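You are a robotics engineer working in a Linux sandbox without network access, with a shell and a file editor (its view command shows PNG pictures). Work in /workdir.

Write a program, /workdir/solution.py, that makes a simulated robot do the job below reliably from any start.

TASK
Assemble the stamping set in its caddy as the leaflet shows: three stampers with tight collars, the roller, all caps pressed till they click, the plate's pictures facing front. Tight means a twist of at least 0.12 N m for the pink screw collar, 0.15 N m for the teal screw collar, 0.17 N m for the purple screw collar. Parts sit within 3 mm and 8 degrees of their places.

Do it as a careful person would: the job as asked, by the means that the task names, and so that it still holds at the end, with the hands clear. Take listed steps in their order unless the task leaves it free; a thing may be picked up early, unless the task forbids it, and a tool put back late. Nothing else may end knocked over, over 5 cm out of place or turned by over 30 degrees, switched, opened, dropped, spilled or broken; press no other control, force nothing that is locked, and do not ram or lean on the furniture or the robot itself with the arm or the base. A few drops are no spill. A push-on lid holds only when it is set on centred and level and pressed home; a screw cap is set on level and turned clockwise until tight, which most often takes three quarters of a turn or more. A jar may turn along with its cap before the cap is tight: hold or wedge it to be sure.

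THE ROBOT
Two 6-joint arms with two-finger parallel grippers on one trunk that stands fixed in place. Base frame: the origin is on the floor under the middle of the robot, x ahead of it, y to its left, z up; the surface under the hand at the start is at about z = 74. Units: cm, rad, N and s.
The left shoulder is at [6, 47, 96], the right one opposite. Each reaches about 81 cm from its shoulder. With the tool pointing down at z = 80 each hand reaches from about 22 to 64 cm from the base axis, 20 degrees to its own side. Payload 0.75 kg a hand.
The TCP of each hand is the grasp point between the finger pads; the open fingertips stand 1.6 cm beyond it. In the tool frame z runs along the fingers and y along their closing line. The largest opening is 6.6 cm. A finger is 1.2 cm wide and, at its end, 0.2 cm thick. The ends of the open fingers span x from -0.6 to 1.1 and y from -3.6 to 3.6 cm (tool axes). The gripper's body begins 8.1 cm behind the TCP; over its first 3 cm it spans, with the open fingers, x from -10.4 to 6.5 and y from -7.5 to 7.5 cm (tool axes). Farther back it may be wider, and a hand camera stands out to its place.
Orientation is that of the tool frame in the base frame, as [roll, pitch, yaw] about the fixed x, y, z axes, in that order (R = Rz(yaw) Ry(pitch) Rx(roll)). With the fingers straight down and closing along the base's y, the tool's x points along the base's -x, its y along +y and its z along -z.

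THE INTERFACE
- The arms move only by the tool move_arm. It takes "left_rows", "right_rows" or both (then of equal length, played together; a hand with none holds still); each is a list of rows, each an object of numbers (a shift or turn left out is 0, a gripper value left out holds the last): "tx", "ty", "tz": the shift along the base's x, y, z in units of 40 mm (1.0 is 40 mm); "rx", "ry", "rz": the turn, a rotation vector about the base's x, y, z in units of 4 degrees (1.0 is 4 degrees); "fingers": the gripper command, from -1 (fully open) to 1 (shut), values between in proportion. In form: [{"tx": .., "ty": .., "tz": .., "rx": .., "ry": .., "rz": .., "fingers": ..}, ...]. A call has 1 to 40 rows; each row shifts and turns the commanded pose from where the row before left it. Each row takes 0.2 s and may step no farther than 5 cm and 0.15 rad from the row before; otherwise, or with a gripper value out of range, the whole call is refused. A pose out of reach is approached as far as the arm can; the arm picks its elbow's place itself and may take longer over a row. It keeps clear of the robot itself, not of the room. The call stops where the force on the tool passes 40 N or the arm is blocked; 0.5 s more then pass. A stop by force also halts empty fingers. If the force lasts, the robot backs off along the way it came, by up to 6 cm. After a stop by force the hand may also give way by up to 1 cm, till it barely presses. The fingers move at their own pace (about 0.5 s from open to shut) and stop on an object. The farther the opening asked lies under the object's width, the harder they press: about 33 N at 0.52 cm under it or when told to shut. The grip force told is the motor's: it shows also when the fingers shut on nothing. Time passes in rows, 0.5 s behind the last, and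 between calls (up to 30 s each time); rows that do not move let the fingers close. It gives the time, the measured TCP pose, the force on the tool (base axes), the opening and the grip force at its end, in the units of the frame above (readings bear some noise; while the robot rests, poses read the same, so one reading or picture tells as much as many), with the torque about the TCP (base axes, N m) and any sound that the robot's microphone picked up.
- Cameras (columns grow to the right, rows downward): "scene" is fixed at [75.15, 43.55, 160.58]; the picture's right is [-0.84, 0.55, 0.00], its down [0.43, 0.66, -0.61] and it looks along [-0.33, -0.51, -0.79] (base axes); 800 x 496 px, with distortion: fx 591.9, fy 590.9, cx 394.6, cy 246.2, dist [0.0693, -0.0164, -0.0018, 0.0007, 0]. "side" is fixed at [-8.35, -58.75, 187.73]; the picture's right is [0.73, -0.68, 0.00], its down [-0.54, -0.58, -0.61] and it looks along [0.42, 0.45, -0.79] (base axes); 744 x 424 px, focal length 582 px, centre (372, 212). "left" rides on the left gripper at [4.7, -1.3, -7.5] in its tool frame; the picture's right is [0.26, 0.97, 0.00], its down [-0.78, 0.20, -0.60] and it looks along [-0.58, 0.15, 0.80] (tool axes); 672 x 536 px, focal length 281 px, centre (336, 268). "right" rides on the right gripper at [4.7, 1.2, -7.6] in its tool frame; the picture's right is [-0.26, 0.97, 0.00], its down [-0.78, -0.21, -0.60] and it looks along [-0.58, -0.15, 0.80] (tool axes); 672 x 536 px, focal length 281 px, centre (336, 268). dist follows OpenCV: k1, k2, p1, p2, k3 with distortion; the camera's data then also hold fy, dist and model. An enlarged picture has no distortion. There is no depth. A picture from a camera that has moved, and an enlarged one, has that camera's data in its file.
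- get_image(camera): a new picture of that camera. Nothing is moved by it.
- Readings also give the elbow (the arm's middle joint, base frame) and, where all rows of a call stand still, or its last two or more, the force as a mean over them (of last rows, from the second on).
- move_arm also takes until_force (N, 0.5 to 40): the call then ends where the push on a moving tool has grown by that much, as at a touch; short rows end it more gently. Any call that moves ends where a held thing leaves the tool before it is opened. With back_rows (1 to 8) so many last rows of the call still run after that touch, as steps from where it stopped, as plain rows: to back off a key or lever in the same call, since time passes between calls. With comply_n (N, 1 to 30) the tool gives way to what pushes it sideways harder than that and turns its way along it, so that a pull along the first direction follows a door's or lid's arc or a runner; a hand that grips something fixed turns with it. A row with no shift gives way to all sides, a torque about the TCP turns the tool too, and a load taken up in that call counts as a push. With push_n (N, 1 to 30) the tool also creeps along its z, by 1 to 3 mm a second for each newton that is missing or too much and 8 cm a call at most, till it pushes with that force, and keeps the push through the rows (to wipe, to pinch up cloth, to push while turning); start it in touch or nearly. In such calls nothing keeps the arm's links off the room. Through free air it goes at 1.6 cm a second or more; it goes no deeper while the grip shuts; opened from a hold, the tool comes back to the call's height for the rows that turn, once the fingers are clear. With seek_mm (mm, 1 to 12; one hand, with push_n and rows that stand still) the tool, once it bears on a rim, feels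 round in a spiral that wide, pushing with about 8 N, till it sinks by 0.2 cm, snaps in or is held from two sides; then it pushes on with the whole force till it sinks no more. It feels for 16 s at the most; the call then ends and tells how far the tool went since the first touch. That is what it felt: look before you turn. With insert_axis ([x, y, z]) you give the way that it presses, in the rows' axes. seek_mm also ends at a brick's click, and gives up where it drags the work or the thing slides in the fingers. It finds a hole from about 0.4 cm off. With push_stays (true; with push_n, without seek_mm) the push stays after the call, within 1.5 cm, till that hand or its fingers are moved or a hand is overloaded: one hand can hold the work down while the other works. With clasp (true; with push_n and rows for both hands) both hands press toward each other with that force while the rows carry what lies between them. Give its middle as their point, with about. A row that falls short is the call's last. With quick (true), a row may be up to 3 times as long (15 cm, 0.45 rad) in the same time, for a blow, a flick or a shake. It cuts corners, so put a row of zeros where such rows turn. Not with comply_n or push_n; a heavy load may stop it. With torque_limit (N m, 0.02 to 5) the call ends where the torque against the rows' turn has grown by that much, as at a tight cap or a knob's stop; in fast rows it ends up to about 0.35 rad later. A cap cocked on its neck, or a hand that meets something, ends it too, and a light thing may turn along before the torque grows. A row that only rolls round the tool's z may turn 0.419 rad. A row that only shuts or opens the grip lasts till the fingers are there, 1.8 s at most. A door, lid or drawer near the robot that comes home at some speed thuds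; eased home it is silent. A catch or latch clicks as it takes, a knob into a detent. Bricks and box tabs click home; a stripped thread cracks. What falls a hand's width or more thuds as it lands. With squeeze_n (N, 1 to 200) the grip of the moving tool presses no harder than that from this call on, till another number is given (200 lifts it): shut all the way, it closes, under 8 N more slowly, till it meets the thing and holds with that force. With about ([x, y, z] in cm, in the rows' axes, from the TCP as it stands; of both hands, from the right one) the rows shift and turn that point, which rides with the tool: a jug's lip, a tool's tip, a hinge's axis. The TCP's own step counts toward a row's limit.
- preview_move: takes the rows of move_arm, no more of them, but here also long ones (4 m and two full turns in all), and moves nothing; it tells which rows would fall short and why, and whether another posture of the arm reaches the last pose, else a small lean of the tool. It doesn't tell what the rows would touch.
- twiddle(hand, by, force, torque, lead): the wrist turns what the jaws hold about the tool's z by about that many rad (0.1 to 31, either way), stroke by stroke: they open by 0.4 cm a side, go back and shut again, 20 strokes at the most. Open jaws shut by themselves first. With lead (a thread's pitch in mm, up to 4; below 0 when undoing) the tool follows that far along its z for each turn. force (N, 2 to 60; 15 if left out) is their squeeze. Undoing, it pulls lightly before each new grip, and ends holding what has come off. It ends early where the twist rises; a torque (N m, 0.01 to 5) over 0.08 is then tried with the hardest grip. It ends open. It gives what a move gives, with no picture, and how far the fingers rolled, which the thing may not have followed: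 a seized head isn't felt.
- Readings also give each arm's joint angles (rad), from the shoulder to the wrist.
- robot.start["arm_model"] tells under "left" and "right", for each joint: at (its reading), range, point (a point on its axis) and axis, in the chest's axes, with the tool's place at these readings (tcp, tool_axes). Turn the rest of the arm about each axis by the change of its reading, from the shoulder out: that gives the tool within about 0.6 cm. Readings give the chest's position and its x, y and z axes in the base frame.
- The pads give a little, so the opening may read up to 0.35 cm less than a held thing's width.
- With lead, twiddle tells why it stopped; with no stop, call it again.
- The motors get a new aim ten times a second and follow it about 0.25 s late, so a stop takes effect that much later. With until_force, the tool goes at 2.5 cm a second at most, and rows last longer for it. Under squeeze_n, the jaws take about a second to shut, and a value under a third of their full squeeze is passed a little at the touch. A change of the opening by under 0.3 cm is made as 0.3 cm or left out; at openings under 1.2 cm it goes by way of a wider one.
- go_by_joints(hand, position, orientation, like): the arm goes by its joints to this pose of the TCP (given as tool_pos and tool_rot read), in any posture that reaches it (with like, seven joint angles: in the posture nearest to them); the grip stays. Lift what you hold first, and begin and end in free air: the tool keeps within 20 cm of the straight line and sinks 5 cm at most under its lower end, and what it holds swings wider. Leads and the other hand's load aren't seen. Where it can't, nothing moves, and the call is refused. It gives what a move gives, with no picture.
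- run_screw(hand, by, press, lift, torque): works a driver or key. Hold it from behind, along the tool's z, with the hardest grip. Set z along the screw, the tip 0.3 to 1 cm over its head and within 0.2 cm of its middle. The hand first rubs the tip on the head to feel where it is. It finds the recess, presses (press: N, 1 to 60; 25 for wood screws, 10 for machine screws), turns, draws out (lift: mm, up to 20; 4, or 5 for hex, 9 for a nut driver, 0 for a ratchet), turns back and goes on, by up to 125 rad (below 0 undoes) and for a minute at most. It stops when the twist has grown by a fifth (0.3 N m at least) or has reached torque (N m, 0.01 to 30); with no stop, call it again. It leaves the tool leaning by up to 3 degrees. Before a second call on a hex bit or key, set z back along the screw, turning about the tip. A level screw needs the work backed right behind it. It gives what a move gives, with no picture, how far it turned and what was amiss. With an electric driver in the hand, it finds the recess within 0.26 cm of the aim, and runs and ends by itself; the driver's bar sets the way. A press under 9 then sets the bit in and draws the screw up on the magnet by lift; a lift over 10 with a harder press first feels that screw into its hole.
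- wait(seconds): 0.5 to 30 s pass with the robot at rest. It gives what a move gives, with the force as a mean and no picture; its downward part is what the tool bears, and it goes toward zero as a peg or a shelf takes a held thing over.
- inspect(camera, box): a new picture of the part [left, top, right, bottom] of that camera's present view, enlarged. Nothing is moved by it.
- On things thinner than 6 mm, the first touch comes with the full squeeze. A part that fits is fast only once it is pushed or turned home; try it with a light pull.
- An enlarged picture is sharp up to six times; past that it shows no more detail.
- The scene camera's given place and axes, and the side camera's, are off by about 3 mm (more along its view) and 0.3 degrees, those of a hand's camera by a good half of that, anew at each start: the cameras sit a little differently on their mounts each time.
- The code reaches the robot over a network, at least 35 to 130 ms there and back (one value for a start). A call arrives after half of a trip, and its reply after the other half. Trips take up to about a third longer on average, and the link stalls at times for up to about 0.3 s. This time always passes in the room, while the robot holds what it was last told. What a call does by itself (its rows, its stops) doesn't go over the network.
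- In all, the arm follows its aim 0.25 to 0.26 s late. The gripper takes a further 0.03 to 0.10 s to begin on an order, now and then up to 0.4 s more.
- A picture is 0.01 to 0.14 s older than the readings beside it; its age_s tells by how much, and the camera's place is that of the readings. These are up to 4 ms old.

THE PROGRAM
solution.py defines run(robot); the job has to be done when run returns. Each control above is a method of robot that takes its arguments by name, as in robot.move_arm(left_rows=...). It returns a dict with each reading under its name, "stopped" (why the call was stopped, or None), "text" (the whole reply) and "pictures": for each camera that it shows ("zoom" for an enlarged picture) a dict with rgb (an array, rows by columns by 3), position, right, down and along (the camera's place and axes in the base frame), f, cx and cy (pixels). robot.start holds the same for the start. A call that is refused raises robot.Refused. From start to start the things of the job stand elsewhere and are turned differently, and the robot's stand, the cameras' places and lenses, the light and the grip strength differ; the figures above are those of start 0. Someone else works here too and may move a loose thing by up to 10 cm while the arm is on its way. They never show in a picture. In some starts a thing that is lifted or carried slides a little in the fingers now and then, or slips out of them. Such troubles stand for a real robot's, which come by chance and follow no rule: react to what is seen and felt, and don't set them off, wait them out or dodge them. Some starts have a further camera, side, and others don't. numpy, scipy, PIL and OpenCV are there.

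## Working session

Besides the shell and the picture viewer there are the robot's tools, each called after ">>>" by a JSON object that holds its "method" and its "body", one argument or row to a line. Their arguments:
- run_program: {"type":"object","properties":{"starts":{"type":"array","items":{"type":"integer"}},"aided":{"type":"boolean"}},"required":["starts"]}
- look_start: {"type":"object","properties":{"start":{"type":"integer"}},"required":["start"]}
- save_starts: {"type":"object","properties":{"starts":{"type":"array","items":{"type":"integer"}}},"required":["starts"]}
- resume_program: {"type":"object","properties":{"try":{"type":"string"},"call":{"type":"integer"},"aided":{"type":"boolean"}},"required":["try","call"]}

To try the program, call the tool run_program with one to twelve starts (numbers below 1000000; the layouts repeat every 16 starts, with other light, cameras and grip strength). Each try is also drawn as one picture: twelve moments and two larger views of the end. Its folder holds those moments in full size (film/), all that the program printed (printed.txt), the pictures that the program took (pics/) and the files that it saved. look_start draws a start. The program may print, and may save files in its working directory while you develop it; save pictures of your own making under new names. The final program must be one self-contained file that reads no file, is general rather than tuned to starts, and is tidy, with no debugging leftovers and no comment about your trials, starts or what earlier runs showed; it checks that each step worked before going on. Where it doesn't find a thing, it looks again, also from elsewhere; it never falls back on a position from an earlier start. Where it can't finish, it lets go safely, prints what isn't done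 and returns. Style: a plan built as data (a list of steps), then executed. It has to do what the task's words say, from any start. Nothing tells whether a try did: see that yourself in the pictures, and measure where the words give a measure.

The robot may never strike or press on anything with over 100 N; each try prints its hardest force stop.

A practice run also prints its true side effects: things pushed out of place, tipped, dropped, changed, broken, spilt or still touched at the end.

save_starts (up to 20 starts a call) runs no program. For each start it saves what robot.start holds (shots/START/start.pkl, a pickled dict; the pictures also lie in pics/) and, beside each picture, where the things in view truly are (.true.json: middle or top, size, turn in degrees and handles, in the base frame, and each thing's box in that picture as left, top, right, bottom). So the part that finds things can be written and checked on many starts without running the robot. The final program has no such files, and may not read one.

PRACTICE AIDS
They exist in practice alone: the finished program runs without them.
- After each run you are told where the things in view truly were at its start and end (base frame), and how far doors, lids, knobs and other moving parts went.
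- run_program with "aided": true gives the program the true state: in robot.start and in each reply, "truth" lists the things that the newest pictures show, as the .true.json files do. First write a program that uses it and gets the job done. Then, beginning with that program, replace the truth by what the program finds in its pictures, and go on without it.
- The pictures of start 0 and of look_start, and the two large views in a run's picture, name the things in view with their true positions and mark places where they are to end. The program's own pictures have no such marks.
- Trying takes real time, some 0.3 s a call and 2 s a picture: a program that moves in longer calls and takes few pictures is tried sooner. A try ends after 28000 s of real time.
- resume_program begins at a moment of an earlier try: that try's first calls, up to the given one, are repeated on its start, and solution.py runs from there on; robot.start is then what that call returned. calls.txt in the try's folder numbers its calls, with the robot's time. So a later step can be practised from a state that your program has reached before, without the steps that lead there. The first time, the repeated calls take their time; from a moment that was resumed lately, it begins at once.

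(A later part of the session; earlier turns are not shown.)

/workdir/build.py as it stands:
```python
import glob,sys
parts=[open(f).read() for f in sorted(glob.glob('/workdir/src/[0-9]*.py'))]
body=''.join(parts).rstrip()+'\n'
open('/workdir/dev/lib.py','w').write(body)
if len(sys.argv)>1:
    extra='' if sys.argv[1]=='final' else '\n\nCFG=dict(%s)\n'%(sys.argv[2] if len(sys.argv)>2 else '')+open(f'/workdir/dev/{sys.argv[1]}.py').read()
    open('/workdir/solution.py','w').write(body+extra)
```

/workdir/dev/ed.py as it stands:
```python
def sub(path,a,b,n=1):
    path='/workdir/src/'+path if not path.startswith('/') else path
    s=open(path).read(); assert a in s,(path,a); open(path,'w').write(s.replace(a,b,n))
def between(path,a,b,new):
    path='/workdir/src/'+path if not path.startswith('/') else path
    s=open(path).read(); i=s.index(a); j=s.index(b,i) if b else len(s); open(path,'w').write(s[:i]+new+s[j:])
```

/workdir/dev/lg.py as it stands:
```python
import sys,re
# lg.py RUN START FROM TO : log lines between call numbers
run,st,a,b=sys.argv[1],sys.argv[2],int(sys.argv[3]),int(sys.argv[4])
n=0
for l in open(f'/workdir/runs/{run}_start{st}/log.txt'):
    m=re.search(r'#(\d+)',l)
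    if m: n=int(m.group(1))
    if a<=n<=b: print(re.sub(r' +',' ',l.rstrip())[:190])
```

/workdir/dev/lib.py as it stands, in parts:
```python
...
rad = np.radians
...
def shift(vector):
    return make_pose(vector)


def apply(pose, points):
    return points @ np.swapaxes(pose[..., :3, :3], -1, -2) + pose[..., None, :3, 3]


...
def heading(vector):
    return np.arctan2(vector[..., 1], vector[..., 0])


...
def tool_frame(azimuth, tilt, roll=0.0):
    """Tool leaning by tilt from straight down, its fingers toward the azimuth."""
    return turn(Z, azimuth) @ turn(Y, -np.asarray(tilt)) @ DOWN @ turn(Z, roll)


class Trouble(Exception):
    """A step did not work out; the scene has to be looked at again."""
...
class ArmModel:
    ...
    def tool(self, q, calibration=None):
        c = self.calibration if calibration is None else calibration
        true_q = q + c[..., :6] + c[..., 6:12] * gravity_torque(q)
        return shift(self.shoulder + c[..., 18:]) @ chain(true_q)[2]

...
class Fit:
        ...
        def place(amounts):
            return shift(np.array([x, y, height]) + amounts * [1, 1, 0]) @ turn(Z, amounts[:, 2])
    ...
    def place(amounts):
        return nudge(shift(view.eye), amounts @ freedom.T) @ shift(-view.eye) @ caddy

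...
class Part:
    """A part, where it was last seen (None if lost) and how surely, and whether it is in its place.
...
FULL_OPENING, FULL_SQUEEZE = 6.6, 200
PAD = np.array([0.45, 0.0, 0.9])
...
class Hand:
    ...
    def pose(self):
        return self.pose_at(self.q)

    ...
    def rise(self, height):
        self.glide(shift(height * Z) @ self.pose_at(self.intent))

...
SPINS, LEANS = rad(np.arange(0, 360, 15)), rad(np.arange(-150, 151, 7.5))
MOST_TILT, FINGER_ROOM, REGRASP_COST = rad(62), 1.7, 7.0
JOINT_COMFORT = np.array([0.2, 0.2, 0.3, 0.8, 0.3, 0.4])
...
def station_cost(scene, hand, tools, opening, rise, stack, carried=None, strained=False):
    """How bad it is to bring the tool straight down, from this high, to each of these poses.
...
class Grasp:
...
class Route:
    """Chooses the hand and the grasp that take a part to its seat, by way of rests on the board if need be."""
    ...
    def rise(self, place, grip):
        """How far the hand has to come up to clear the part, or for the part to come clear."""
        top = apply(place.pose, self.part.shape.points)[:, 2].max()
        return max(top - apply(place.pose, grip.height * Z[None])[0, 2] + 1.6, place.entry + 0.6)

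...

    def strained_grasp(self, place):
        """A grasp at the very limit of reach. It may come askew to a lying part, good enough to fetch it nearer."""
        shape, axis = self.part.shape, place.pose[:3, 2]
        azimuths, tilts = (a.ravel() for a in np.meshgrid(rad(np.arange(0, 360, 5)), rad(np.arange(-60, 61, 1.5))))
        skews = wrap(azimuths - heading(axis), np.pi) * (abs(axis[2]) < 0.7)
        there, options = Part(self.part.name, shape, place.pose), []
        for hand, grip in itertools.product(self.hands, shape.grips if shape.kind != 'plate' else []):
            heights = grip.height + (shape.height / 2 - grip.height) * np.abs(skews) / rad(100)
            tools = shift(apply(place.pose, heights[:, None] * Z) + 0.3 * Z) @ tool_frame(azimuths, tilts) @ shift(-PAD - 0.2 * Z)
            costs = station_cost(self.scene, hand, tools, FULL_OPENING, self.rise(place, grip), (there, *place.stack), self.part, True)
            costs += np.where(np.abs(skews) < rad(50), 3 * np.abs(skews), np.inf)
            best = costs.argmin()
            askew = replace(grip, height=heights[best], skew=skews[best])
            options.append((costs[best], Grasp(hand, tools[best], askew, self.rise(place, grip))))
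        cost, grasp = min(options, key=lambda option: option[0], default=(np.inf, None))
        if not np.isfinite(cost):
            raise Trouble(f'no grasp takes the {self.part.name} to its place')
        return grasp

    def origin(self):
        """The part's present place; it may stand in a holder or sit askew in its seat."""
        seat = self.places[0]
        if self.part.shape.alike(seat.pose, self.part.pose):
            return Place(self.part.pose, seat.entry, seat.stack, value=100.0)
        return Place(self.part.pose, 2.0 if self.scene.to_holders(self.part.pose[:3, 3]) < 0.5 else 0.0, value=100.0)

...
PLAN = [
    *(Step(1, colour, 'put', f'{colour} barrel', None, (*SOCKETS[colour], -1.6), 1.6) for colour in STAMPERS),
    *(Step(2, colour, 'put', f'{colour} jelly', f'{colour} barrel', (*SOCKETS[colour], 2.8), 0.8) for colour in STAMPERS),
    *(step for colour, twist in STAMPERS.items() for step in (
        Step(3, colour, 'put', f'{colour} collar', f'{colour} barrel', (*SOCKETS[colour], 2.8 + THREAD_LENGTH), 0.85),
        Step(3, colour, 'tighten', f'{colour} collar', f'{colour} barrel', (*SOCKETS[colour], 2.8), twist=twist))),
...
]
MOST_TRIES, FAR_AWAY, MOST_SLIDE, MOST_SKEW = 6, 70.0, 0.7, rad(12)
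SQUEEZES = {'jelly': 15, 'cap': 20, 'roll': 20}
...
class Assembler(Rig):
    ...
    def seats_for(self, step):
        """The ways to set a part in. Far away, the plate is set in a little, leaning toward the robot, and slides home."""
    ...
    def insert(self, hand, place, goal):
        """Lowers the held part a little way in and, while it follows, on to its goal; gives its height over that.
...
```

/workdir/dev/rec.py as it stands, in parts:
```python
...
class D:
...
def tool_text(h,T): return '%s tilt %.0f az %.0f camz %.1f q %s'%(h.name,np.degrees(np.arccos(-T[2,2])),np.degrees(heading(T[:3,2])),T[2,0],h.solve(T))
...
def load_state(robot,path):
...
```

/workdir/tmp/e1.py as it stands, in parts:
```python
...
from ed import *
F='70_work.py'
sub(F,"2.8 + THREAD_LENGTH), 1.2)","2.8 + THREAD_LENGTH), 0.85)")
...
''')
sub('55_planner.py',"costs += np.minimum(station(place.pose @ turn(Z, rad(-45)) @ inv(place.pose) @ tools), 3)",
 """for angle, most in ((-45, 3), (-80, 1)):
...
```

```bash
cd /workdir; python dev/lg.py 029 50 230 340 | head -70; python dev/lg.py 027 50 96 130 | head -30
```

```text
 #232 held s0.87 sup0.91 w2.47 foot [ 3.16 -0.02 3.97] err [0. 0.02 0.19] tilt 0/0 dyaw 0
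 #241 held s0.88 sup0.91 w2.47 foot [ 3.17 -0.03 3.97] err [ 0. -0.01 0.16] tilt 0/1 dyaw -1
 #241 insert from [-0.01 -0.02 2.16] [-0.1 0. -0.4] true [-0.01 -0. 2. ]
 #244 INS pink barrel seat 0.16 F [-10. 9. 8.] | 23 d0,-5 | 11 d2,-2 | 26 d2,-10
 #249 measure_seated pink barrel s0.78 sup0.73 moved [ 0.01 -0.05 0.07] err [ 0.03 -0.14 0.07] tilt 2/0 dyaw 0
 => truth [46.6, 3.3, 78.2] tilt 0 yaw 90.0 off seat [-0.02 -0. -0. ]
STEP 0 put purple barrel #249 t351
 grasp left tilt 37 az -90 camz -0.6 q [-0.56 0.63 1.71 -0.91 0.66 1.81] h4.4 rise 2.3 1 0.3s
 #255 locate s0.98 [43.48 12.66 77.49] err [ 0.06 -0.09 0.09] tilt 1/0 dyaw -0
 grasp left tilt 37 az -91 camz -0.6 q [-0.55 0.62 1.71 -0.91 0.67 1.82] h4.4 rise 2.3 1 0.3s
 #259 locate s0.98 [43.48 12.69 77.55] err [ 0.06 -0.06 0.15] tilt 1/0 dyaw -0
 #265 held s0.98 sup0.99 w4.06 foot [3.11 0.04 4.38] err [ 0.09 -0.05 0.16] tilt 1/0 dyaw -0
 #267 held s0.97 sup0.98 w4.06 foot [3.1 0.03 4.37] err [ 0.04 -0.04 0.11] tilt 1/0 dyaw -0
 place seat left tilt 38 az -60 camz -0.6 q [-0.96 1.06 0.81 -0.05 0.6 0.22]
 #272 held s0.77 sup0.75 w4.06 foot [3.12 0.04 4.36] err [ 0.02 -0.07 0.13] tilt 0/1 dyaw -0
 #275 held s0.76 sup0.71 w4.06 foot [3.13 0.04 4.35] err [ 0.08 -0.11 0.16] tilt 0/1 dyaw -0
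 #275 insert from [-0.02 -0.03 1.96] [-0.3 -0. -0.1] true [-0.09 0.1 1.8 ]
 #278 INS purple barrel seat 0.14 F [-9. 13. 4.] | 14 d2,-0 | 13 d3,-2 | 24 d5,-7
 #283 measure_seated purple barrel s0.78 sup0.72 moved [ 0.04 -0.04 0.08] err [-0.04 -0.08 0.07] tilt 1/0 dyaw 0
 => truth [46.7, -10.3, 78.2] tilt 0 yaw 150.0 off seat [ 0.11 -0. -0. ]
STEP 1 put teal barrel #283 t393
 grasp right tilt 23 az 23 camz 0.4 q [ 0.74 1.11 0.76 -0.23 0.89 -2.61] h4.4 rise 3.4 1 0.0s
 #293 locate s0.90 [58.65 -4.11 76.05] err [-0.07 0.04 -0.05] tilt 73/75
 grasp right tilt 28 az 19 camz 0.5 q [ 0.77 1.07 0.85 -0.34 0.79 -2.52] h4.4 rise 3.4 1 0.0s
 #297 locate s0.92 [58.65 -4.11 76.09] err [-0.07 0.04 -0.01] tilt 73/75
 #303 held s0.84 sup0.77 w3.28 foot [3.68 0.01 3.98] err [-0.04 -0. 0.02] tilt 74/75
 #305 held s0.84 sup0.74 w3.28 foot [3.68 0.01 3.95] err [-0. 0.03 0.04] tilt 74/75
 place seat right tilt 46 az -1 camz -0.7 q [ 1.07 0.85 1.3 -1.09 0.84 1.78]
 #310 held s0.67 sup0.56 w3.28 foot [3.69 0.01 3.94] err [0.07 0.01 0.16] tilt 1/1 dyaw -0
 #319 held s0.72 sup0.65 w3.28 foot [3.74 0. 3.85] err [ 0.01 -0.05 0.14] tilt 1/1 dyaw 0
 #322 held s0.70 sup0.61 w3.28 foot [ 3.75 -0.01 3.81] err [ 0.01 -0.05 0.16] tilt 0/1 dyaw -0
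 #322 insert from [-0.01 0.03 1.96] [-0.3 0.2 -0.1] true [-0.01 0.1 1.8 ]
 #325 INS teal barrel seat 0.20 F [ -8. -13. 9.] | 6 d1,2 | 28 d8,0 | 30 d2,2
 #330 measure_seated teal barrel s0.71 sup0.66 moved [ 0.05 -0.02 0.08] err [ 0.14 -0.04 0.08] tilt 2/0 dyaw -1
 => truth [46.6, -3.1, 78.2] tilt 0 yaw -149.0 off seat [-0.01 -0. -0. ]
 #96 survey 261s caddy [47.92 -6.75 77.2 ] leaflet [ 65.72 -13.58]
 pink barrel [60.14 4.43 76.43] s0.65 az 6 err [ 0.32 -0.02 -0.17] tilt 1/0 dyaw 2
 pink collar [ 53.99 -24.13 75.53] s0.52 az -20 err [ 0.07 0.02 -0.07] tilt 0/0
 LOST pink cap [32.3, -34.5, 75.8]
 teal barrel [61.43 -2.59 75.6 ] s0.85 az -15 err [ 0.21 -0.14 -0. ] tilt 88/88
STEP 1 put teal barrel #96 t141
 grasp right tilt 48 az 15 camz -0.7 q [ 0.82 1.15 0.85 -0.91 0.54 1.2 ] h0.9 skew 30 rise 3.5 66 24.0s
 #102 look right: not registered
 #102 locate s0.85 [61.44 -2.45 75.61] err [0.22 0. 0.01] tilt 89/88
 grasp right tilt 48 az 15 camz -0.7 q [ 0.82 1.16 0.85 -0.91 0.54 1.2 ] h0.9 skew 29 rise 3.4 66 0.8s
 #108 look right: not registered
 #108 locate s0.85 [61.43 -2.43 75.61] err [0.21 0.02 0.01] tilt 88/88
 #116 look right: not registered
 #116 locate s0.71 [62.07 -2.17 75.56] err [ 0.35 0.08 -0.04] tilt 88/88
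 grasp right tilt 46 az 20 camz -0.7 q [ 0.79 1.16 0.83 -0.76 0.49 0.98] h0.9 skew 25 rise 3.5 66 0.5s
 restate True right [ -3. -4. 19. -16. -13. 10.] -> [-3. -2. 17. -2. -8. 1.]
 #122 look right: not registered
 #122 locate s0.81 [61.89 -2.2 75.61] err [0.17 0.05 0.01] tilt 89/88
 grasp right tilt 46 az 20 camz -0.7 q [ 0.79 1.15 0.85 -0.77 0.49 0.99] h0.9 skew 24 rise 3.4 66 0.4s
 land 2 [-0.18 -0.11 -0.07] trim [ 1. 3. -8. 7. -1. -7.]
 #128 look right: not registered
 #128 locate s0.81 [61.89 -2.18 75.62] err [0.17 0.07 0.02] tilt 88/88
```

```bash
cd /workdir; grep -n "STOP\|TROUBLE\|skew\|MOVED" runs/027_start50/log.txt | cut -c1-170 | head -50; grep -l "skew" runs/*/log.txt | tr '\n' ' '
```

```text
11:  grasp right tilt 48 az 15 camz -0.7 q [ 0.82  1.15  0.85 -0.91  0.54  1.2 ] h0.9 skew 30 rise 3.5 66 24.0s
14:  grasp right tilt 48 az 15 camz -0.7 q [ 0.82  1.16  0.85 -0.91  0.54  1.2 ] h0.9 skew 29 rise 3.4 66 0.8s
19:  grasp right tilt 46 az 20 camz -0.7 q [ 0.79  1.16  0.83 -0.76  0.49  0.98] h0.9 skew 25 rise 3.5 66 0.5s
23:  grasp right tilt 46 az 20 camz -0.7 q [ 0.79  1.15  0.85 -0.77  0.49  0.99] h0.9 skew 24 rise 3.4 66 0.4s
29:  grasp right tilt 46 az 20 camz -0.7 q [ 0.79  1.16  0.83 -0.75  0.49  0.97] h0.9 skew 19 rise 3.5 66 0.4s
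32:  grasp right tilt 46 az 20 camz -0.7 q [ 0.79  1.16  0.83 -0.75  0.49  0.98] h0.9 skew 19 rise 3.4 66 0.4s
38:  grasp right tilt 46 az 20 camz -0.7 q [ 0.79  1.16  0.83 -0.75  0.49  0.97] h0.9 skew 18 rise 3.4 66 1.1s
41:  grasp right tilt 46 az 20 camz -0.7 q [ 0.79  1.15  0.83 -0.76  0.49  0.98] h0.9 skew 17 rise 3.4 66 0.4s
48:  grasp right tilt 46 az 20 camz -0.7 q [ 0.79  1.16  0.83 -0.75  0.49  0.97] h0.9 skew 16 rise 3.4 66 0.4s
51:  grasp right tilt 46 az 20 camz -0.7 q [ 0.79  1.15  0.84 -0.76  0.49  0.98] h0.9 skew 16 rise 3.4 66 0.4s
56:  grasp right tilt 46 az 20 camz -0.7 q [ 0.79  1.16  0.83 -0.75  0.49  0.97] h0.9 skew 15 rise 3.4 66 0.4s
59:  grasp right tilt 46 az 20 camz -0.7 q [ 0.79  1.16  0.83 -0.75  0.49  0.98] h0.9 skew 15 rise 3.4 66 0.3s
66:  grasp right tilt 46 az 20 camz -0.7 q [ 0.79  1.17  0.81 -0.74  0.5   0.97] h0.9 skew 16 rise 3.4 66 0.4s
69:  grasp right tilt 46 az 20 camz -0.7 q [ 0.79  1.16  0.81 -0.74  0.5   0.97] h0.9 skew 16 rise 3.4 66 0.4s
77: TROUBLE #242 the teal barrel could not be brought to its place
126:  grasp right tilt 46 az 20 camz -0.7 q [ 0.79  1.17  0.8  -0.74  0.51  0.96] h0.9 skew 16 rise 3.4 66 27.2s
129:  grasp right tilt 46 az 20 camz -0.7 q [ 0.8   1.17  0.81 -0.75  0.5   0.97] h0.9 skew 16 rise 3.4 66 0.4s
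134:  grasp right tilt 46 az 20 camz -0.7 q [ 0.8   1.17  0.81 -0.75  0.5   0.97] h0.9 skew 15 rise 3.5 66 0.4s
137:  grasp right tilt 46 az 20 camz -0.7 q [ 0.8   1.17  0.81 -0.75  0.5   0.97] h0.9 skew 15 rise 3.5 66 0.4s
142:  grasp right tilt 46 az 20 camz -0.7 q [ 0.79  1.17  0.81 -0.75  0.5   0.97] h0.9 skew 14 rise 3.5 66 0.6s
145:  grasp right tilt 46 az 20 camz -0.7 q [ 0.79  1.16  0.81 -0.75  0.5   0.97] h0.9 skew 14 rise 3.5 66 0.3s
150:  grasp right tilt 46 az 20 camz -0.7 q [ 0.8   1.17  0.79 -0.74  0.51  0.96] h0.9 skew 15 rise 3.5 66 0.6s
153:  grasp right tilt 46 az 20 camz -0.7 q [ 0.8   1.17  0.8  -0.74  0.51  0.97] h0.9 skew 15 rise 3.5 66 0.5s
158:  grasp right tilt 46 az 20 camz -0.7 q [ 0.8   1.18  0.78 -0.74  0.51  0.96] h0.9 skew 16 rise 3.4 66 0.4s
161:  grasp right tilt 46 az 20 camz -0.7 q [ 0.8   1.18  0.79 -0.74  0.51  0.96] h0.9 skew 15 rise 3.5 66 0.9s
167:  grasp right tilt 46 az 20 camz -0.7 q [ 0.8   1.18  0.78 -0.74  0.52  0.96] h0.9 skew 16 rise 3.5 66 0.4s
170:  grasp right tilt 46 az 20 camz -0.7 q [ 0.8   1.18  0.78 -0.74  0.52  0.96] h0.9 skew 15 rise 3.5 66 0.3s
175:  grasp right tilt 46 az 20 camz -0.7 q [ 0.8   1.18  0.78 -0.74  0.52  0.96] h0.9 skew 15 rise 3.5 66 0.4s
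178:  grasp right tilt 46 az 20 camz -0.7 q [ 0.8   1.18  0.78 -0.74  0.52  0.96] h0.9 skew 15 rise 3.5 66 0.8s
183: TROUBLE #521 the teal barrel could not be brought to its place
197:  grasp right tilt 46 az 20 camz -0.7 q [ 0.8   1.18  0.79 -0.74  0.51  0.96] h0.9 skew 14 rise 3.5 66 24.7s
200:  grasp right tilt 46 az 20 camz -0.7 q [ 0.8   1.18  0.79 -0.74  0.51  0.96] h0.9 skew 14 rise 3.4 66 0.9s
205:  grasp right tilt 46 az 20 camz -0.7 q [ 0.8   1.18  0.77 -0.73  0.52  0.95] h0.9 skew 15 rise 3.5 66 0.7s
208:  grasp right tilt 46 az 20 camz -0.7 q [ 0.8   1.18  0.77 -0.73  0.52  0.95] h0.9 skew 15 rise 3.5 66 0.7s
213:  grasp right tilt 46 az 20 camz -0.7 q [ 0.8   1.19  0.76 -0.72  0.52  0.95] h0.9 skew 16 rise 3.5 66 0.4s
216:  grasp right tilt 46 az 25 camz -0.7 q [ 0.78  1.17  0.8  -0.63  0.45  0.79] h0.9 skew 20 rise 3.5 66 0.5s
222:  grasp right tilt 46 az 20 camz -0.7 q [ 0.8   1.18  0.78 -0.73  0.52  0.96] h0.9 skew 11 rise 3.5 66 0.6s
225:  grasp right tilt 46 az 20 camz -0.7 q [ 0.8   1.18  0.78 -0.73  0.51  0.96] h0.9 skew 11 rise 3.5 66 0.3s
283: TROUBLE #777 the purple jelly does not sit right
319:   #863 MOVED purple jelly [46.2, -10.3, 81.4] 6 -> [46.7, -10.3, 81.2] 0
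417: TROUBLE #1247 the pink collar is not to be seen
434: TROUBLE #1301 the pink collar is not to be seen
450: TROUBLE #1355 the pink collar is not to be seen
runs/023_start12/log.txt runs/023_start2/log.txt runs/024_start32/log.txt runs/024_start36/log.txt runs/024_start37/log.txt runs/024_start39/log.txt runs/024_start40/log.txt runs/025_start39/log.txt runs/026_start36/log.txt runs/027_start48/log.txt runs/027_start50/log.txt runs/027_start53/log.txt runs/027_start55/log.txt runs/029_start50/log.txt 
```

View /workdir/runs/029_start50/film.png

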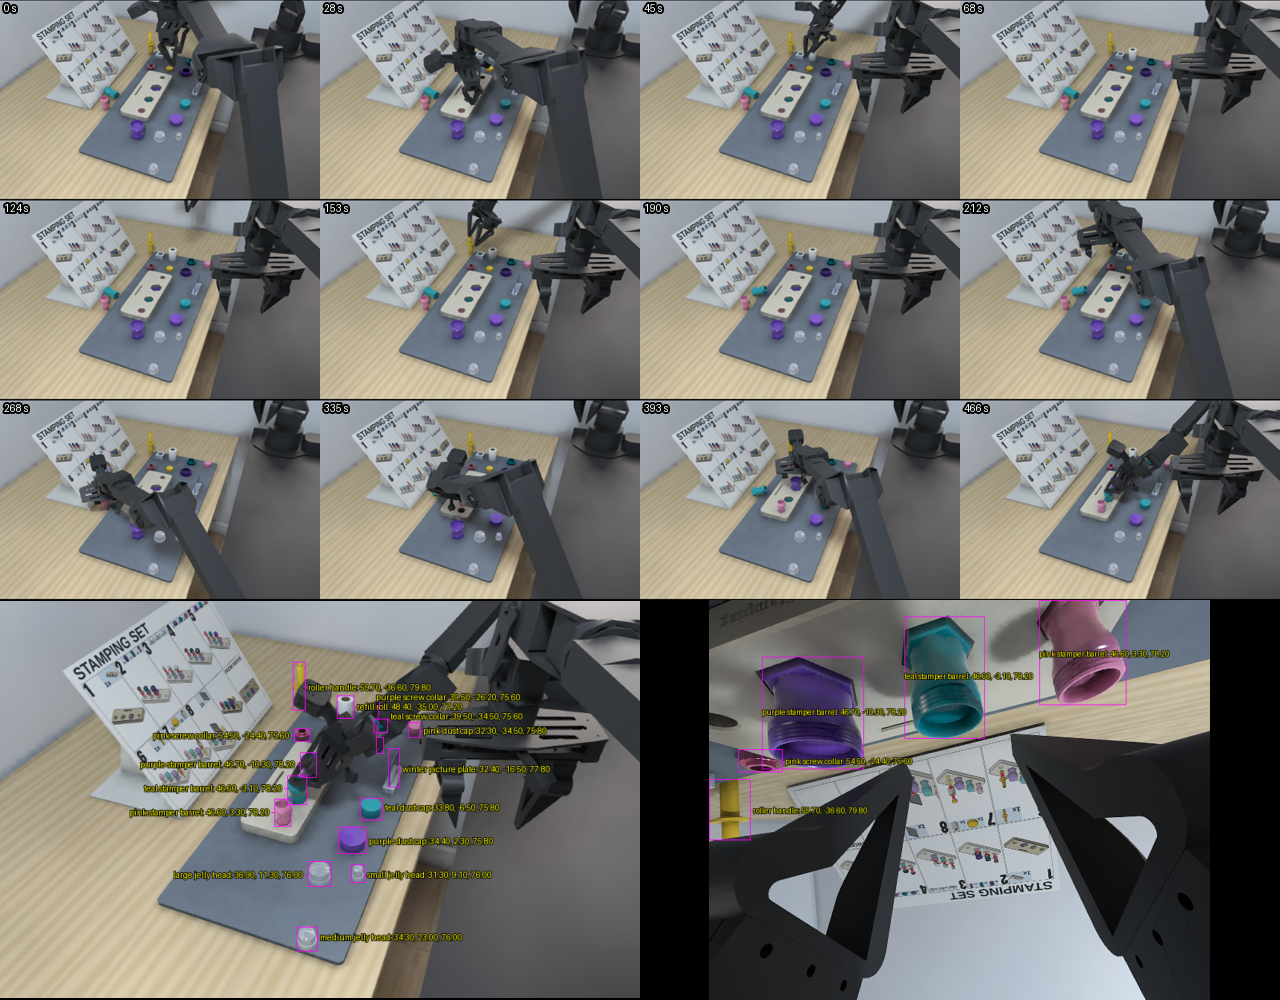

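```bash
cd /workdir; cat dev/far.py | head -40; cat dev/ed.py; cat src/40_parts.py
```

```text
import json,glob,numpy as np
for s in list(range(16)):
    T={}
    for f in glob.glob(f'/workdir/shots/{s}/pics/*.true.json')+glob.glob(f'/workdir/shots/{s}/*.true.json'):
        d=json.load(open(f)); 
        for t in (d if isinstance(d,list) else d.get('things',d.get('truth',[]))): T[t['name']]=t
    out=[]
    for n,t in T.items():
        c=np.array(t['centre']); d=min(np.hypot(c[0]-6,c[1]-47),np.hypot(c[0]-6,c[1]+47))
        if (t['tilt']>5 and 'plate' not in n and 'leaflet' not in n) or (d>66 and 'leaflet' not in n): out.append('%s %s t%d y%d d%.0f'%(n,c[:2].round(0),t['tilt'],t['yaw'],d))
    print(s,len(T),'; '.join(out))
def sub(path,a,b,n=1):
    path='/workdir/src/'+path if not path.startswith('/') else path
    s=open(path).read(); assert a in s,(path,a); open(path,'w').write(s.replace(a,b,n))
def between(path,a,b,new):
    path='/workdir/src/'+path if not path.startswith('/') else path
    s=open(path).read(); i=s.index(a); j=s.index(b,i) if b else len(s); open(path,'w').write(s[:i]+new+s[j:])
# ---------------------------------------------------------------- the parts
# A part's frame lies in the middle of its underside, z along its axis.

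RING_POINTS = 48


def ring(radius, height, count=RING_POINTS, phase=0.0):
    return radius * compass(phase + np.arange(count) * 2 * np.pi / count) + height * Z


def frustum(low, low_radius, high, high_radius=None):
    return np.r_[ring(low_radius, low), ring(low_radius if high_radius is None else high_radius, high)]


@dataclass
class Grip:
    """Where the pads may close on a part, the width there and a dislike of it.

    The pads' middle may lie aside along the part's y, or stay short of its axis; they may come askew.
    """
    height: float
    width: float
    cost: float = 0.0
    aside: float = 0.0
    short: float = 0.0
    skew: float = 0.0


@dataclass
class Shape:
    """A stack of convex pieces, from the bottom up.

    Rims (height, radius, which way they face) show inside its outline; rests are the tilts,
    in degrees, at which it stays put on a table; symmetry is the least spin that changes nothing.
    """
    kind: str
    colour: str
    height: float
    pieces: list
    rims: list
    grips: list
    rests: tuple
    symmetry: float = 0.0
    bore: float = 0.0

    def __post_init__(self):
        self.points = np.concatenate(self.pieces)
        self.radius = norm(self.points[:, :2], axis=1).max()
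        self.middle, self.extent = Z * self.height / 2, np.hypot(self.radius, self.height / 2)
        self.spans = np.array([(p[:, 2].min(), p[:, 2].max(), norm(p[:, :2], axis=1).max()) for p in self.pieces])

    def middle_at(self, pose):
        return pose[..., :3, 3] + pose[..., :3, 2] * self.height / 2

    def alike(self, first, second):
        """Whether two poses are much the same."""
        return norm(self.middle_at(first) - self.middle_at(second)) < 1.5 and first[:3, 2] @ second[:3, 2] > 0.9

    def carry_along(self, tool, before, after):
        """A tool pose moved with the part from one measurement to the next; spin about its axis does not count."""
        if self.kind == 'plate':
            return after @ inv(before) @ tool
        tilting = turn(unit(np.cross(before[:3, 2], after[:3, 2])), angle_between(before[:3, 2], after[:3, 2]))
        return shift(self.middle_at(after)) @ tilting @ shift(-self.middle_at(before)) @ tool

    def resting(self, spot, tilt, yaw):
        """The pose in which it rests on this spot with its top leaning toward the yaw."""
        leaning = turn(Z, yaw) @ turn(Y, tilt) @ shift(-self.middle)
        return shift(spot - apply(leaning, self.points)[:, 2].min() * Z) @ leaning


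def barrel_shape(colour, radius):
    corner, waist = (radius - 0.2) / np.cos(np.pi / 6), radius - 0.31
    pieces = [np.r_[ring(corner, 0.07, 6, np.pi / 6), ring(corner, 1.57, 6, np.pi / 6)], frustum(1.57, waist, 2.8),
              frustum(2.8, waist, 3.92, radius), frustum(3.92, radius, 5.1)]
    return Shape('barrel', colour, 5.2, pieces, [(5.1, radius - 0.195, 1)],
                 [Grip(4.4, 2 * radius), Grip(0.9, 2 * radius - 0.2, 4.0)], (0, 87, 180), np.pi / 3)


def jelly_shape(radius):
    body = radius - 0.2
    pieces = [frustum(0.08, radius, 0.79), frustum(0.79, body, 2.08), frustum(2.08, body, 2.33, 0.67 * body),
              frustum(2.33, 0.67 * body, 2.5, 0.1 * body)]
    return Shape('jelly', 'pale', 2.5, pieces, [(0.79, radius, 1), (0.79, body, 1), (2.08, body, 1)],
                 [Grip(1.93, 2 * body), Grip(1.6, 2 * body, 0.7, short=0.35)], (0, 99, 180))


def collar_shape(colour, radius):
    pieces = [frustum(0.01, radius, 1.11), frustum(1.11, radius - 0.505, 1.57)]
    return Shape('collar', colour, 1.6, pieces, [(1.57, radius - 0.795, 1), (0.01, radius - 0.28, -1)],
                 [Grip(0.95, 2 * radius), Grip(1.1, 2 * radius, 0.5), Grip(0.55, 2 * radius, 2.0, short=0.25)],
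                 (0, 90, 180), bore=radius - 0.795)


def cap_shape(colour, radius, height, bore):
    body = np.r_[frustum(0.02, radius, height - 0.12), ring(radius - 0.13, height)]
    grips = [Grip(h, 2 * radius, 2 * abs(h - 0.65 * height)) for h in (1.05, 1.3)] + [Grip(0.45 * height, 2 * radius, 2.0, short=0.3)]
    return Shape('cap', colour, height, [body], [(0.02, bore, -1)], grips, (0, 90, 180))


def plate_shape():
    corners = [ring(0.4, 0, 16)[:, [2, 0, 1]] + [x, y, z]
               for x, y, z in itertools.product((-0.1, 0.1), (-2.6, 2.6), (0.4, 5.6))]
    return Shape('plate', 'blue', 6.0, [np.concatenate(corners)], [],
                 [Grip(4.9, 0.2, 0.5, side) for side in (-0.8, 0.8)] + [Grip(5.0, 0.2, 1.0, side) for side in (-2.0, 2.0)],
                 (90, 270), 2 * np.pi)


def all_shapes():
    shapes = {}
    for colour, radius in (('pink', 1.3), ('teal', 1.7), ('purple', 2.1)):
        shapes[colour + ' barrel'] = barrel_shape(colour, radius)
        shapes[colour + ' jelly'] = jelly_shape(radius - 0.295)
        shapes[colour + ' collar'] = collar_shape(colour, radius + 0.32)
        shapes[colour + ' cap'] = cap_shape(colour, radius + 0.155, 1.97, radius - 0.1)
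    handle = [np.r_[ring(0.75, 0.0), frustum(0.15, 0.895, 5.6)], frustum(5.6, 1.9, 5.9),
              np.r_[frustum(5.9, 0.795, 10.55), ring(0.6, 10.75)], frustum(10.75, 0.39, 11.56)]
    shapes['handle'] = Shape('handle', 'yellow', 11.6, handle, [],
                             [Grip(7.4, 1.6), Grip(8.6, 1.6, 0.5), Grip(3.4, 1.8, 1.0)], (0, 80, 103))
    shapes['roll'] = Shape('roll', 'pale', 4.8, [frustum(0.02, 1.8, 4.78)], [(4.78, 0.95, 1), (0.02, 0.95, -1)],
                           [Grip(2.6, 3.6), Grip(3.6, 3.6, 0.4)], (0, 90), bore=0.95)
    shapes['end cap'] = cap_shape('yellow', 1.495, 1.2, 0.5)
    shapes['plate'] = plate_shape()
    return shapes


SHAPES = all_shapes()


def outlines(view, shape, pose):
    """Each piece's outline in the picture: its corners in space and in pixels."""
    result = []
    for piece in shape.pieces:
        points = apply(pose, piece)
        pixels = view.project(points)
        order = cv2.convexHull(pixels.astype(np.float32), returnPoints=False)[:, 0]
        result.append((points[order], pixels[order]))
    return result


def depth_inside(corners, pixels):
    """How far the pixels lie inside a convex outline."""
    inward = unit(np.roll(corners, -1, 0) - corners)[:, ::-1] * [-1, 1]
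    return (pixels @ inward.T - (corners * inward).sum(1)).min(1)


def part_edges(shape, spacing=3.0):
    """The edge model of a part: its outline and the rims that face the camera."""
    def model(view, pose):
        hulls = outlines(view, shape, pose)
        eye_height = apply(inv(pose), view.eye[None])[0, 2]
        step = max(spacing, view.scale(pose[:3, 3]) * 0.1)
        points, normals, style = [], [], []
        for index, (corners, pixels) in enumerate(hulls):
            sides = np.roll(pixels, -1, 0) - pixels
            run = np.r_[0, np.cumsum(norm(sides, axis=1))]
            places = np.arange(step / 2, run[-1], step)
            side = np.searchsorted(run, places) - 1
            share = ((places - run[side]) / (run[side + 1] - run[side]))[:, None]
            along = corners[side] * (1 - share) + np.roll(corners, -1, 0)[side] * share
            outward = unit(sides[side])[:, ::-1] * [1, -1]
            beside = view.project(along) + outward
            free = np.ones(len(side), bool)
            for other, (_, outline) in enumerate(hulls):
                if other != index:
                    free &= depth_inside(outline, beside) < -0.3
            points.append(along[free])
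            normals.append(outward[free])
            style.append(np.full(free.sum(), OUTLINE))
        for height, radius, facing in shape.rims:
            if (eye_height - height) * facing > 0.3 * norm(view.eye - pose[:3, 3]):
                rim = apply(pose, ring(radius, height, 32))
                outward = rim - apply(pose, height * Z[None])
                points.append(rim)
                normals.append(picture_normals(view, rim, np.cross(pose[:3, 2], outward), outward))
                style.append(np.full(len(rim), CREASE))
        return Edges(np.concatenate(points), np.concatenate(normals), np.concatenate(style), shape.colour)
    return model
```

```bash
cd /workdir; for r in 023_start12 023_start2 024_start32 024_start36 024_start37 024_start39 024_start40 026_start36 027_start48 027_start53 027_start55; do echo $r; grep -B3 -m1 "skew" runs/$r/log.txt | grep "STEP\|skew" | cut -c1-150; done
```

```text
023_start12
STEP 1 put teal barrel #61 t68
  grasp left tilt 50 az -25 camz -0.8 q [-0.7   1.22  0.72  0.54  0.39 -0.7 ] h0.9 skew -39 rise 3.4 66 8.5s
023_start2
STEP 1 put teal barrel #61 t68
  grasp right tilt 48 az 15 camz -0.7 q [ 0.82  1.16  0.85 -0.93  0.54  1.22] h0.9 skew 29 rise 3.5 66 8.9s
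024_start32
STEP 5 put pink jelly #982 t1469
  grasp left tilt 10 az -25 camz -0.2 q [-0.7   0.8   1.23  0.04  0.91 -0.28] h1.8 skew -25 rise 2.9 1 27.5s
024_start36
STEP 1 put teal barrel #61 t69
  grasp right tilt 43 az -10 camz 0.7 q [ 0.72  1.19  0.74 -0.74  0.86 -1.81] h0.9 skew 42 rise 3.7 66 68.3s
024_start37
STEP 10 put pink collar #884 t1322
  grasp left tilt 14 az -100 camz -0.2 q [-0.79  0.71  1.38 -0.29  0.9   1.05] h1.1 skew 44 rise 3.2 66 39.7s
024_start39
STEP 5 put pink jelly #388 t628
  grasp left tilt 12 az 180 camz 0.2 q [-1.02  0.73  1.52 -0.1   1.02 -0.79] h1.8 skew -30 rise 2.9 66 15.4s
024_start40
  grasp right tilt 12 az 30 camz -0.2 q [ 0.78  1.1   0.62 -0.05  1.22  0.29] h0.9 skew -44 rise 3.6 66 20.5s
026_start36
STEP 1 put teal barrel #61 t69
  grasp right tilt 43 az -10 camz 0.7 q [ 0.72  1.19  0.74 -0.74  0.86 -1.8 ] h0.9 skew 42 rise 3.7 66 35.4s
027_start48
STEP 5 put pink jelly #314 t478
  grasp right tilt 0 az 0 camz 0.0 q [ 0.89  0.77  1.39 -0.02  0.99  0.02] h1.8 skew 49 rise 2.9 66 27.6s
027_start53
STEP 3 put purple jelly #272 t417
  grasp right tilt 19 az -35 camz -0.3 q [ 0.56  0.48  1.98 -0.54  0.61  1.55] h1.6 skew 10 rise 3.6 66 46.0s
027_start55
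STEP 0 put purple barrel #390 t595
  grasp right tilt 0 az 0 camz 0.0 q [ 0.69  0.78  1.24 -0.03  1.08 -0.17] h0.9 skew 1 rise 3.9 66 16.2s
```

```bash
cd /workdir; python - <<'E'
import sys; sys.path.insert(0,'dev')
from ed import *
between('55_planner.py','    def strained_grasp','    def origin','''    def strained_grasp(self, place):
        """A grasp at the very limit of reach. It may come askew to the part, good enough to fetch it nearer."""
        shape, options = self.part.shape, []
        frames = tool_frame(*np.meshgrid(rad(np.arange(0, 360, 5)), rad(np.arange(-60, 61, 2)), rad(np.arange(-40, 41, 8))))
        skews = np.arcsin(np.clip(frames[..., :3, 1] @ place.pose[:3, 2], -1, 1))
        frames, skews = frames[np.abs(skews) < rad(45)], skews[np.abs(skews) < rad(45)]
        there = Part(self.part.name, shape, place.pose)
        for hand, grip in itertools.product(self.hands, shape.grips if shape.kind != 'plate' else []):
            heights = grip.height + (shape.height / 2 - grip.height) * np.abs(skews) / rad(100)
            tools = shift(apply(place.pose, heights[:, None] * Z) + 0.3 * Z) @ frames @ shift(-PAD - 0.2 * Z)
            costs = station_cost(self.scene, hand, tools, FULL_OPENING, self.rise(place, grip), (there, *place.stack), self.part, True)
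            costs += (skews / MOST_SKEW) ** 2
            best = costs.argmin()
            askew = replace(grip, height=heights[best], skew=skews[best])
            options.append((costs[best], Grasp(hand, tools[best], askew, self.rise(place, grip))))
        cost, grasp = min(options, key=lambda option: option[0], default=(np.inf, None))
        if not np.isfinite(cost):
            raise Trouble(f'no grasp takes the {self.part.name} to its place')
        return grasp

''')
sub('55_planner.py','MOST_TILT, FINGER_ROOM, REGRASP_COST = rad(62), 1.7, 7.0','MOST_TILT, MOST_SKEW, FINGER_ROOM, REGRASP_COST = rad(62), rad(12), 1.7, 7.0')
sub('70_work.py','MOST_TRIES, FAR_AWAY, MOST_SLIDE, MOST_SKEW = 6, 70.0, 0.7, rad(12)','MOST_TRIES, FAR_AWAY, MOST_SLIDE = 6, 70.0, 0.7')
E
cat > dev/sg.py <<'E'
import sys,importlib.util,types,pickle,time,numpy as np
# sg.py STATE PART : strained grasp offline
src=open('/workdir/dev/lib.py').read()+'\nCFG={}\n'+open('/workdir/dev/rec.py').read()
m=types.ModuleType('m'); sys.modules['m']=m; exec(src,m.__dict__); globals().update(m.__dict__)
class R:
    start=dict(left_width=6.6,right_width=6.6)
D.log=sys.stdout
for st,name in zip(sys.argv[1::2],sys.argv[2::2]):
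    A=load_state(R(),'/workdir/runs/'+st+'.pkl')
    for h in A.hands: h.parked=True
    p=A.scene.parts[name]; step=[s for s in PLAN if s.part==name][0]
    r=Route(A.scene,A.hands,p,A.seats_for(step)); t=time.time()
    g=r.strained_grasp(r.origin())
    print(st,p.middle,'az %.0f'%np.degrees(heading(p.pose[:3,2])),tool_text(g.hand,g.tool),'h%.1f skew %.0f yz %.2f'%(g.grip.height,np.degrees(g.grip.skew),g.tool[2,1]),'%.1fs'%(time.time()-t))
E
python build.py; python dev/sg.py 027_start50/state1_96 "teal barrel" 023_start12/state1_61 "teal barrel" 026_start36/state1_61 "teal barrel" 023_start2/state1_61 "teal barrel"
```

```text
027_start50/state1_96 [61.43 -2.59 75.6 ] az -15 right tilt 44 az 10 camz -0.7 q [ 0.83  1.2   0.71 -0.77  0.7   1.4 ] h1.1 skew -12 yz 0.19 1.5s
023_start12/state1_61 [66.15  3.09 75.59] az 14 left tilt 48 az -25 camz -0.7 q [-0.7   1.22  0.71  0.49  0.42 -1.07] h1.3 skew 21 yz -0.30 0.8s
026_start36/state1_61 [ 64.14 -10.92  75.64] az -52 right tilt 38 az -5 camz 0.6 q [ 0.65  1.17  0.74 -0.55  0.82 -1.64] h3.9 skew 25 yz -0.25 1.3s
023_start2/state1_61 [61.2  -2.21 75.58] az -14 right tilt 44 az 10 camz -0.7 q [ 0.83  1.2   0.71 -0.78  0.7   1.41] h1.1 skew -12 yz 0.19 1.4s
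```

```bash
cd /workdir; python build.py rec "troubles=2,state='/workdir/runs/027_start50/state1_96.pkl',last=1,skip=[0,2]"
```

```text
(no output)
```

>>> {"method": "resume_program", "body": {
  "try": "027_start50",
  "call": 96,
  "aided": true
}}

```text
start 50: the program ran to its end; ended at 369 s after 144 calls; force stops 1, the hardest at 41 N; side effects: none; picture: runs/030_start50/film.png
truly, at the start (base frame, cm): pink stamper barrel middle [60.4, 4.2, 76.6], turned 133.0 degrees; small jelly head middle [31.3, 9.1, 76.0], turned -54.0 degrees; teal stamper barrel middle [61.8, -2.7, 75.6], turned 75.0 degrees; medium jelly head middle [34.3, 23.0, 76.0], turned -4.0 degrees; purple stamper barrel middle [44.0, 12.5, 77.4], turned 120.0 degrees; large jelly head middle [36.9, 11.3, 76.0], turned -120.0 degrees; roller handle middle [59.7, -36.6, 79.8], turned 111.0 degrees; refill roll middle [48.4, -35.0, 77.2], turned -157.0 degrees; winter picture plate middle [32.4, -16.5, 77.8], turned -90.0 degrees; pink screw collar middle [54.5, -24.4, 75.6], turned 23.0 degrees; pink dust cap middle [32.3, -34.5, 75.8], turned -90.0 degrees; teal screw collar middle [39.5, -34.5, 75.6], turned -90.0 degrees; teal dust cap middle [33.8, -6.5, 75.8], turned -76.0 degrees; purple screw collar middle [39.5, -26.2, 75.6], turned -90.0 degrees; purple dust cap middle [34.4, 2.3, 75.8], turned 52.0 degrees; yellow end cap middle [46.7, -26.2, 75.4], turned -90.0 degrees
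truly, at the end (base frame, cm): pink stamper barrel middle [60.4, 4.2, 76.6], turned 133.0 degrees; small jelly head middle [31.3, 9.1, 76.0], turned -54.0 degrees; teal stamper barrel middle [46.6, -3.1, 78.2], turned 90.0 degrees; medium jelly head middle [34.3, 23.0, 76.0], turned -4.0 degrees; purple stamper barrel middle [44.0, 12.5, 77.4], turned 120.0 degrees; large jelly head middle [36.9, 11.3, 76.0], turned -120.0 degrees; roller handle middle [59.7, -36.6, 79.8], turned 111.0 degrees; refill roll middle [48.4, -35.0, 77.2], turned -157.0 degrees; winter picture plate middle [32.4, -16.5, 77.8], turned -90.0 degrees; pink screw collar middle [54.5, -24.4, 75.6], turned 23.0 degrees; pink dust cap middle [32.4, -35.5, 75.8], turned -90.0 degrees; teal screw collar middle [39.5, -34.5, 75.6], turned -90.0 degrees; teal dust cap middle [33.8, -6.5, 75.8], turned -76.0 degrees; purple screw collar middle [39.5, -26.2, 75.6], turned -90.0 degrees; purple dust cap middle [34.4, 2.3, 75.8], turned 52.0 degrees; yellow end cap middle [46.7, -26.2, 75.4], turned -90.0 degrees
put the teal barrel: stopped in row 7 (right hand): the force on the tool passed its limit at 41 N (the readings are from after the stop); the commanded pose is now the measured one
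not parked right
done 3 of 24 calls 240 real 149 ['1#138 stopped in row 7 (right hand): the force on the tool passed its limit ']
```

```bash
cd /workdir; python dev/lg.py 030 50 90 330 | head -60; python build.py rec "troubles=2,state='/workdir/runs/023_start12/state1_61.pkl',last=1,skip=[0,2]"
```

```text
STEP 1 put teal barrel #96 t141
 grasp right tilt 44 az 10 camz -0.7 q [ 0.83 1.2 0.71 -0.77 0.7 1.4 ] h1.1 skew -12 rise 3.5 66 10.5s
 #102 look right: not registered
 #102 locate s0.85 [61.49 -2.42 75.57] err [ 0.27 0.03 -0.03] tilt 88/88
 grasp right tilt 44 az 10 camz -0.7 q [ 0.83 1.21 0.69 -0.76 0.71 1.39] h1.1 skew -12 rise 3.4 66 1.4s
 #106 look right: not registered
 #106 locate s0.85 [61.53 -2.44 75.53] err [ 0.31 0.01 -0.07] tilt 89/88
 #112 look right: not registered
 #112 held s0.71 sup0.66 w3.28 foot [1.13 0.19 0.64] err [ 0.51 0.06 -0.01] tilt 88/88
 #114 look right: not registered
 #114 held s0.68 sup0.57 w2.99 foot [1.43 0.16 0.67] slide 0.3 err [ 0.41 0.09 -0.01] tilt 88/89
 place rest [ 31.07 -32.96 76.29] up [0.5 0.86 0.05] v11.7 right tilt 47 az 82 camz -0.7 q [ 0.02 0.44 2.48 1.43 0.82 -2.41]
 #119 held s0.55 sup0.39 w2.92 foot [1.45 0.14 0.66] slide 0.3 err [0.3 0.48 0.07] tilt 88/87
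 #122 MOVED pink cap [32.3, -34.5, 75.8] 0 -> [32.2, -35.0, 75.8] 0
 land 2 [-0.14 -0.14 0.22] trim [ 18. -14. -8. 4. 21. 11.]
 #124 look right: not registered
 #124 held s0.31 sup0.13 w2.92 foot [1.27 0.15 0.54] err [ 0.34 0.62 -0.02] tilt 85/114
 #124 insert from [-0.09 -0.12 0.86] [ 1.5 -1.1 0.3] true [-0.44 -0.74 0.97]
 #125 move_arm STOP stopped in row 7 (right hand): the force on the tool passed its limit at 41 N (the readings are from after the
 place NONE
 #132 look right: not registered
 #132 held s0.21 sup0.08 w2.89 foot [1.27 0.15 0.54] err [ 0.83 0.05 -0.26] tilt 88/115
 #137 look right: not registered
 #137 held s0.23 sup0.10 w2.89 foot [1.27 0.15 0.54] err [ 0.8 0.17 -0.46] tilt 88/106
 #137 insert from [-0.08 -0.08 0.32] [-0.4 0.3 0.1] true [-0.88 -0.24 0.77]
 #138 INS teal barrel rest -0.13 F [2. 3. 4.] | -3 d-15,6
 TROUBLE #138 stopped in row 7 (right hand): the force on the tool passed its limit at 41 N (the readings are from after the stop); the commanded pose is now the measured one
 #140 MOVED teal barrel [61.2, -2.5, 76.0] 98 -> [61.2, -3.0, 75.6] 88
 #159 survey 2s caddy [47.92 -6.75 77.2 ] leaflet [ 65.72 -13.58]
 teal barrel [61.55 -2.04 75.41] s0.84 az -6 err [ 0.93 0.71 -0.19] tilt 87/87
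STEP 1 put teal barrel #159 t230
 grasp right tilt 46 az 15 camz -0.7 q [ 0.82 1.17 0.8 -0.82 0.58 1.25] h1.2 skew -15 rise 3.5 66 10.2s
 #165 look right: not registered
 #165 locate s0.71 [60.93 -2.71 75.53] err [ 0.31 0.04 -0.07] tilt 88/87
 grasp right tilt 44 az 10 camz -0.7 q [ 0.83 1.16 0.8 -0.81 0.66 1.31] h1.0 skew -5 rise 3.5 66 1.9s
 #169 look right: not registered
 #169 locate s0.72 [60.99 -2.73 75.52] err [ 0.37 0.02 -0.08] tilt 87/87
 land 2 [ 0.01 -0.37 -0.16] trim [ 3. 2. -5. -6. -4. 6.]
 #177 look right: not registered
 #177 held s0.65 sup0.53 w3.36 foot [1.08 0.03 0.82] err [ 0.6 0.01 -0.01] tilt 87/88
 #179 look right: not registered
 #179 held s0.85 sup0.82 w3.36 foot [1.1 0.02 0.83] err [ 0.58 0.02 -0.11] tilt 87/88
 place rest [ 38.39 -21.32 76.29] up [0. 1. 0.05] v11.2 right tilt 44 az 100 camz -0.7 q [ 0.36 0.6 1.99 1.11 0.84 -2.17]
 #184 held s0.83 sup0.79 w3.29 foot [1.29 0.03 0.81] err [0.03 0.38 0.02] tilt 86/88
 #187 look right: not registered
 #187 held s0.76 sup0.70 w3.29 foot [ 1.32 -0.04 0.81] err [ 0.11 0.35 -0.03] tilt 87/88
 #187 insert from [0.18 0.03 0.43] [ 0.3 -1.6 0.9] true [ 0.03 -0.32 0.47]
 #188 INS teal barrel rest -0.03 F [-6. -2. 3.] | 7 d4,6
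 grasp right tilt 42 az -90 camz 0.7 q [ 0.96 1.05 1.02 -0.48 1.7 -0.5 ] h4.4 rise 3.3 66 0.1s
 #197 locate s0.92 [ 38.46 -18.89 76.57] err [-0.06 0.06 0.17] tilt 86/88
 grasp right tilt 41 az -91 camz 0.7 q [ 0.95 1.03 1.04 -0.47 1.68 -0.5 ] h4.4 rise 3.3 66 0.2s
 #201 locate s0.94 [ 38.46 -18.92 76.55] err [-0.06 0.03 0.15] tilt 86/88
 #207 look right: not registered
 #207 held s0.97 sup0.99 w3.25 foot [ 3.56 -0.09 3.83] err [0.01 0.12 0.16] tilt 86/88
 #209 look right: not registered
 #209 held s0.93 sup0.91 w3.25 foot [ 3.56 -0.09 3.82] err [-0.03 0.11 0.2 ] tilt 86/88
 place seat right tilt 45 az 1 camz -0.7 q [ 1.06 0.84 1.34 -1.1 0.79 1.8 ]
 #214 held s0.67 sup0.60 w3.25 foot [ 3.55 -0.12 3.9 ] err [0.04 0.03 0.11] tilt 1/1 dyaw -0
 #223 held s0.69 sup0.62 w3.25 foot [ 3.56 -0.12 3.88] err [-0.06 -0.03 0.18] tilt 0/2 dyaw -0
 #232 held s0.71 sup0.64 w3.25 foot [ 3.56 -0.12 3.87] err [-0.01 0.02 0.11] tilt 0/2 dyaw -0
```

>>> {"method": "resume_program", "body": {
  "try": "023_start12",
  "call": 61,
  "aided": true
}}

```text
start 12: the program ran to its end; ended at 250 s after 128 calls; force stops 0; side effects: none; picture: runs/031_start12/film.png
truly, at the start (base frame, cm): pink stamper barrel middle [65.3, 19.3, 76.6], turned 155.0 degrees; small jelly head middle [45.5, 11.3, 76.0], turned -48.0 degrees; teal stamper barrel middle [66.3, 3.5, 75.6], turned 100.0 degrees; medium jelly head middle [34.7, 23.2, 76.0], turned 101.0 degrees; purple stamper barrel middle [43.0, 18.9, 77.4], turned -127.0 degrees; large jelly head middle [51.1, 24.1, 76.0], turned 99.0 degrees; roller handle middle [66.8, -33.5, 79.8], turned -13.0 degrees; refill roll middle [51.7, -29.2, 77.2], turned -90.0 degrees; winter picture plate middle [37.4, -11.5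, 77.8], turned -90.0 degrees; pink screw collar middle [59.0, -21.0, 75.6], turned -90.0 degrees; pink dust cap middle [37.3, -29.5, 75.8], turned -90.0 degrees; teal screw collar middle [44.5, -29.5, 75.6], turned -90.0 degrees; teal dust cap middle [35.6, -1.2, 75.8], turned -42.0 degrees; purple screw collar middle [44.5, -21.2, 75.6], turned -90.0 degrees; purple dust cap middle [37.7, 10.0, 75.8], turned -90.0 degrees; yellow end cap middle [51.7, -21.2, 75.4], turned -90.0 degrees
truly, at the end (base frame, cm): pink stamper barrel middle [65.3, 19.3, 76.6], turned 155.0 degrees; small jelly head middle [45.5, 11.3, 76.0], turned -48.0 degrees; teal stamper barrel middle [51.6, 1.9, 78.2], turned 30.0 degrees; medium jelly head middle [36.8, 18.0, 76.0], turned 87.0 degrees; purple stamper barrel middle [43.0, 18.9, 77.4], turned -127.0 degrees; large jelly head middle [51.1, 24.1, 76.0], turned 99.0 degrees; roller handle middle [66.8, -33.5, 79.8], turned -13.0 degrees; refill roll middle [51.7, -29.2, 77.2], turned -90.0 degrees; winter picture plate middle [37.4, -11.5, 77.8], turned -90.0 degrees; pink screw collar middle [59.0, -21.0, 75.6], turned -90.0 degrees; pink dust cap middle [37.3, -29.5, 75.8], turned -90.0 degrees; teal screw collar middle [44.5, -29.5, 75.6], turned -90.0 degrees; teal dust cap middle [35.6, -1.2, 75.8], turned -42.0 degrees; purple screw collar middle [44.5, -21.2, 75.6], turned -90.0 degrees; purple dust cap middle [37.7, 10.0, 75.8], turned -90.0 degrees; yellow end cap middle [51.7, -21.2, 75.4], turned -90.0 degrees
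not parked left
done 3 of 24 calls 189 real 96 []
```

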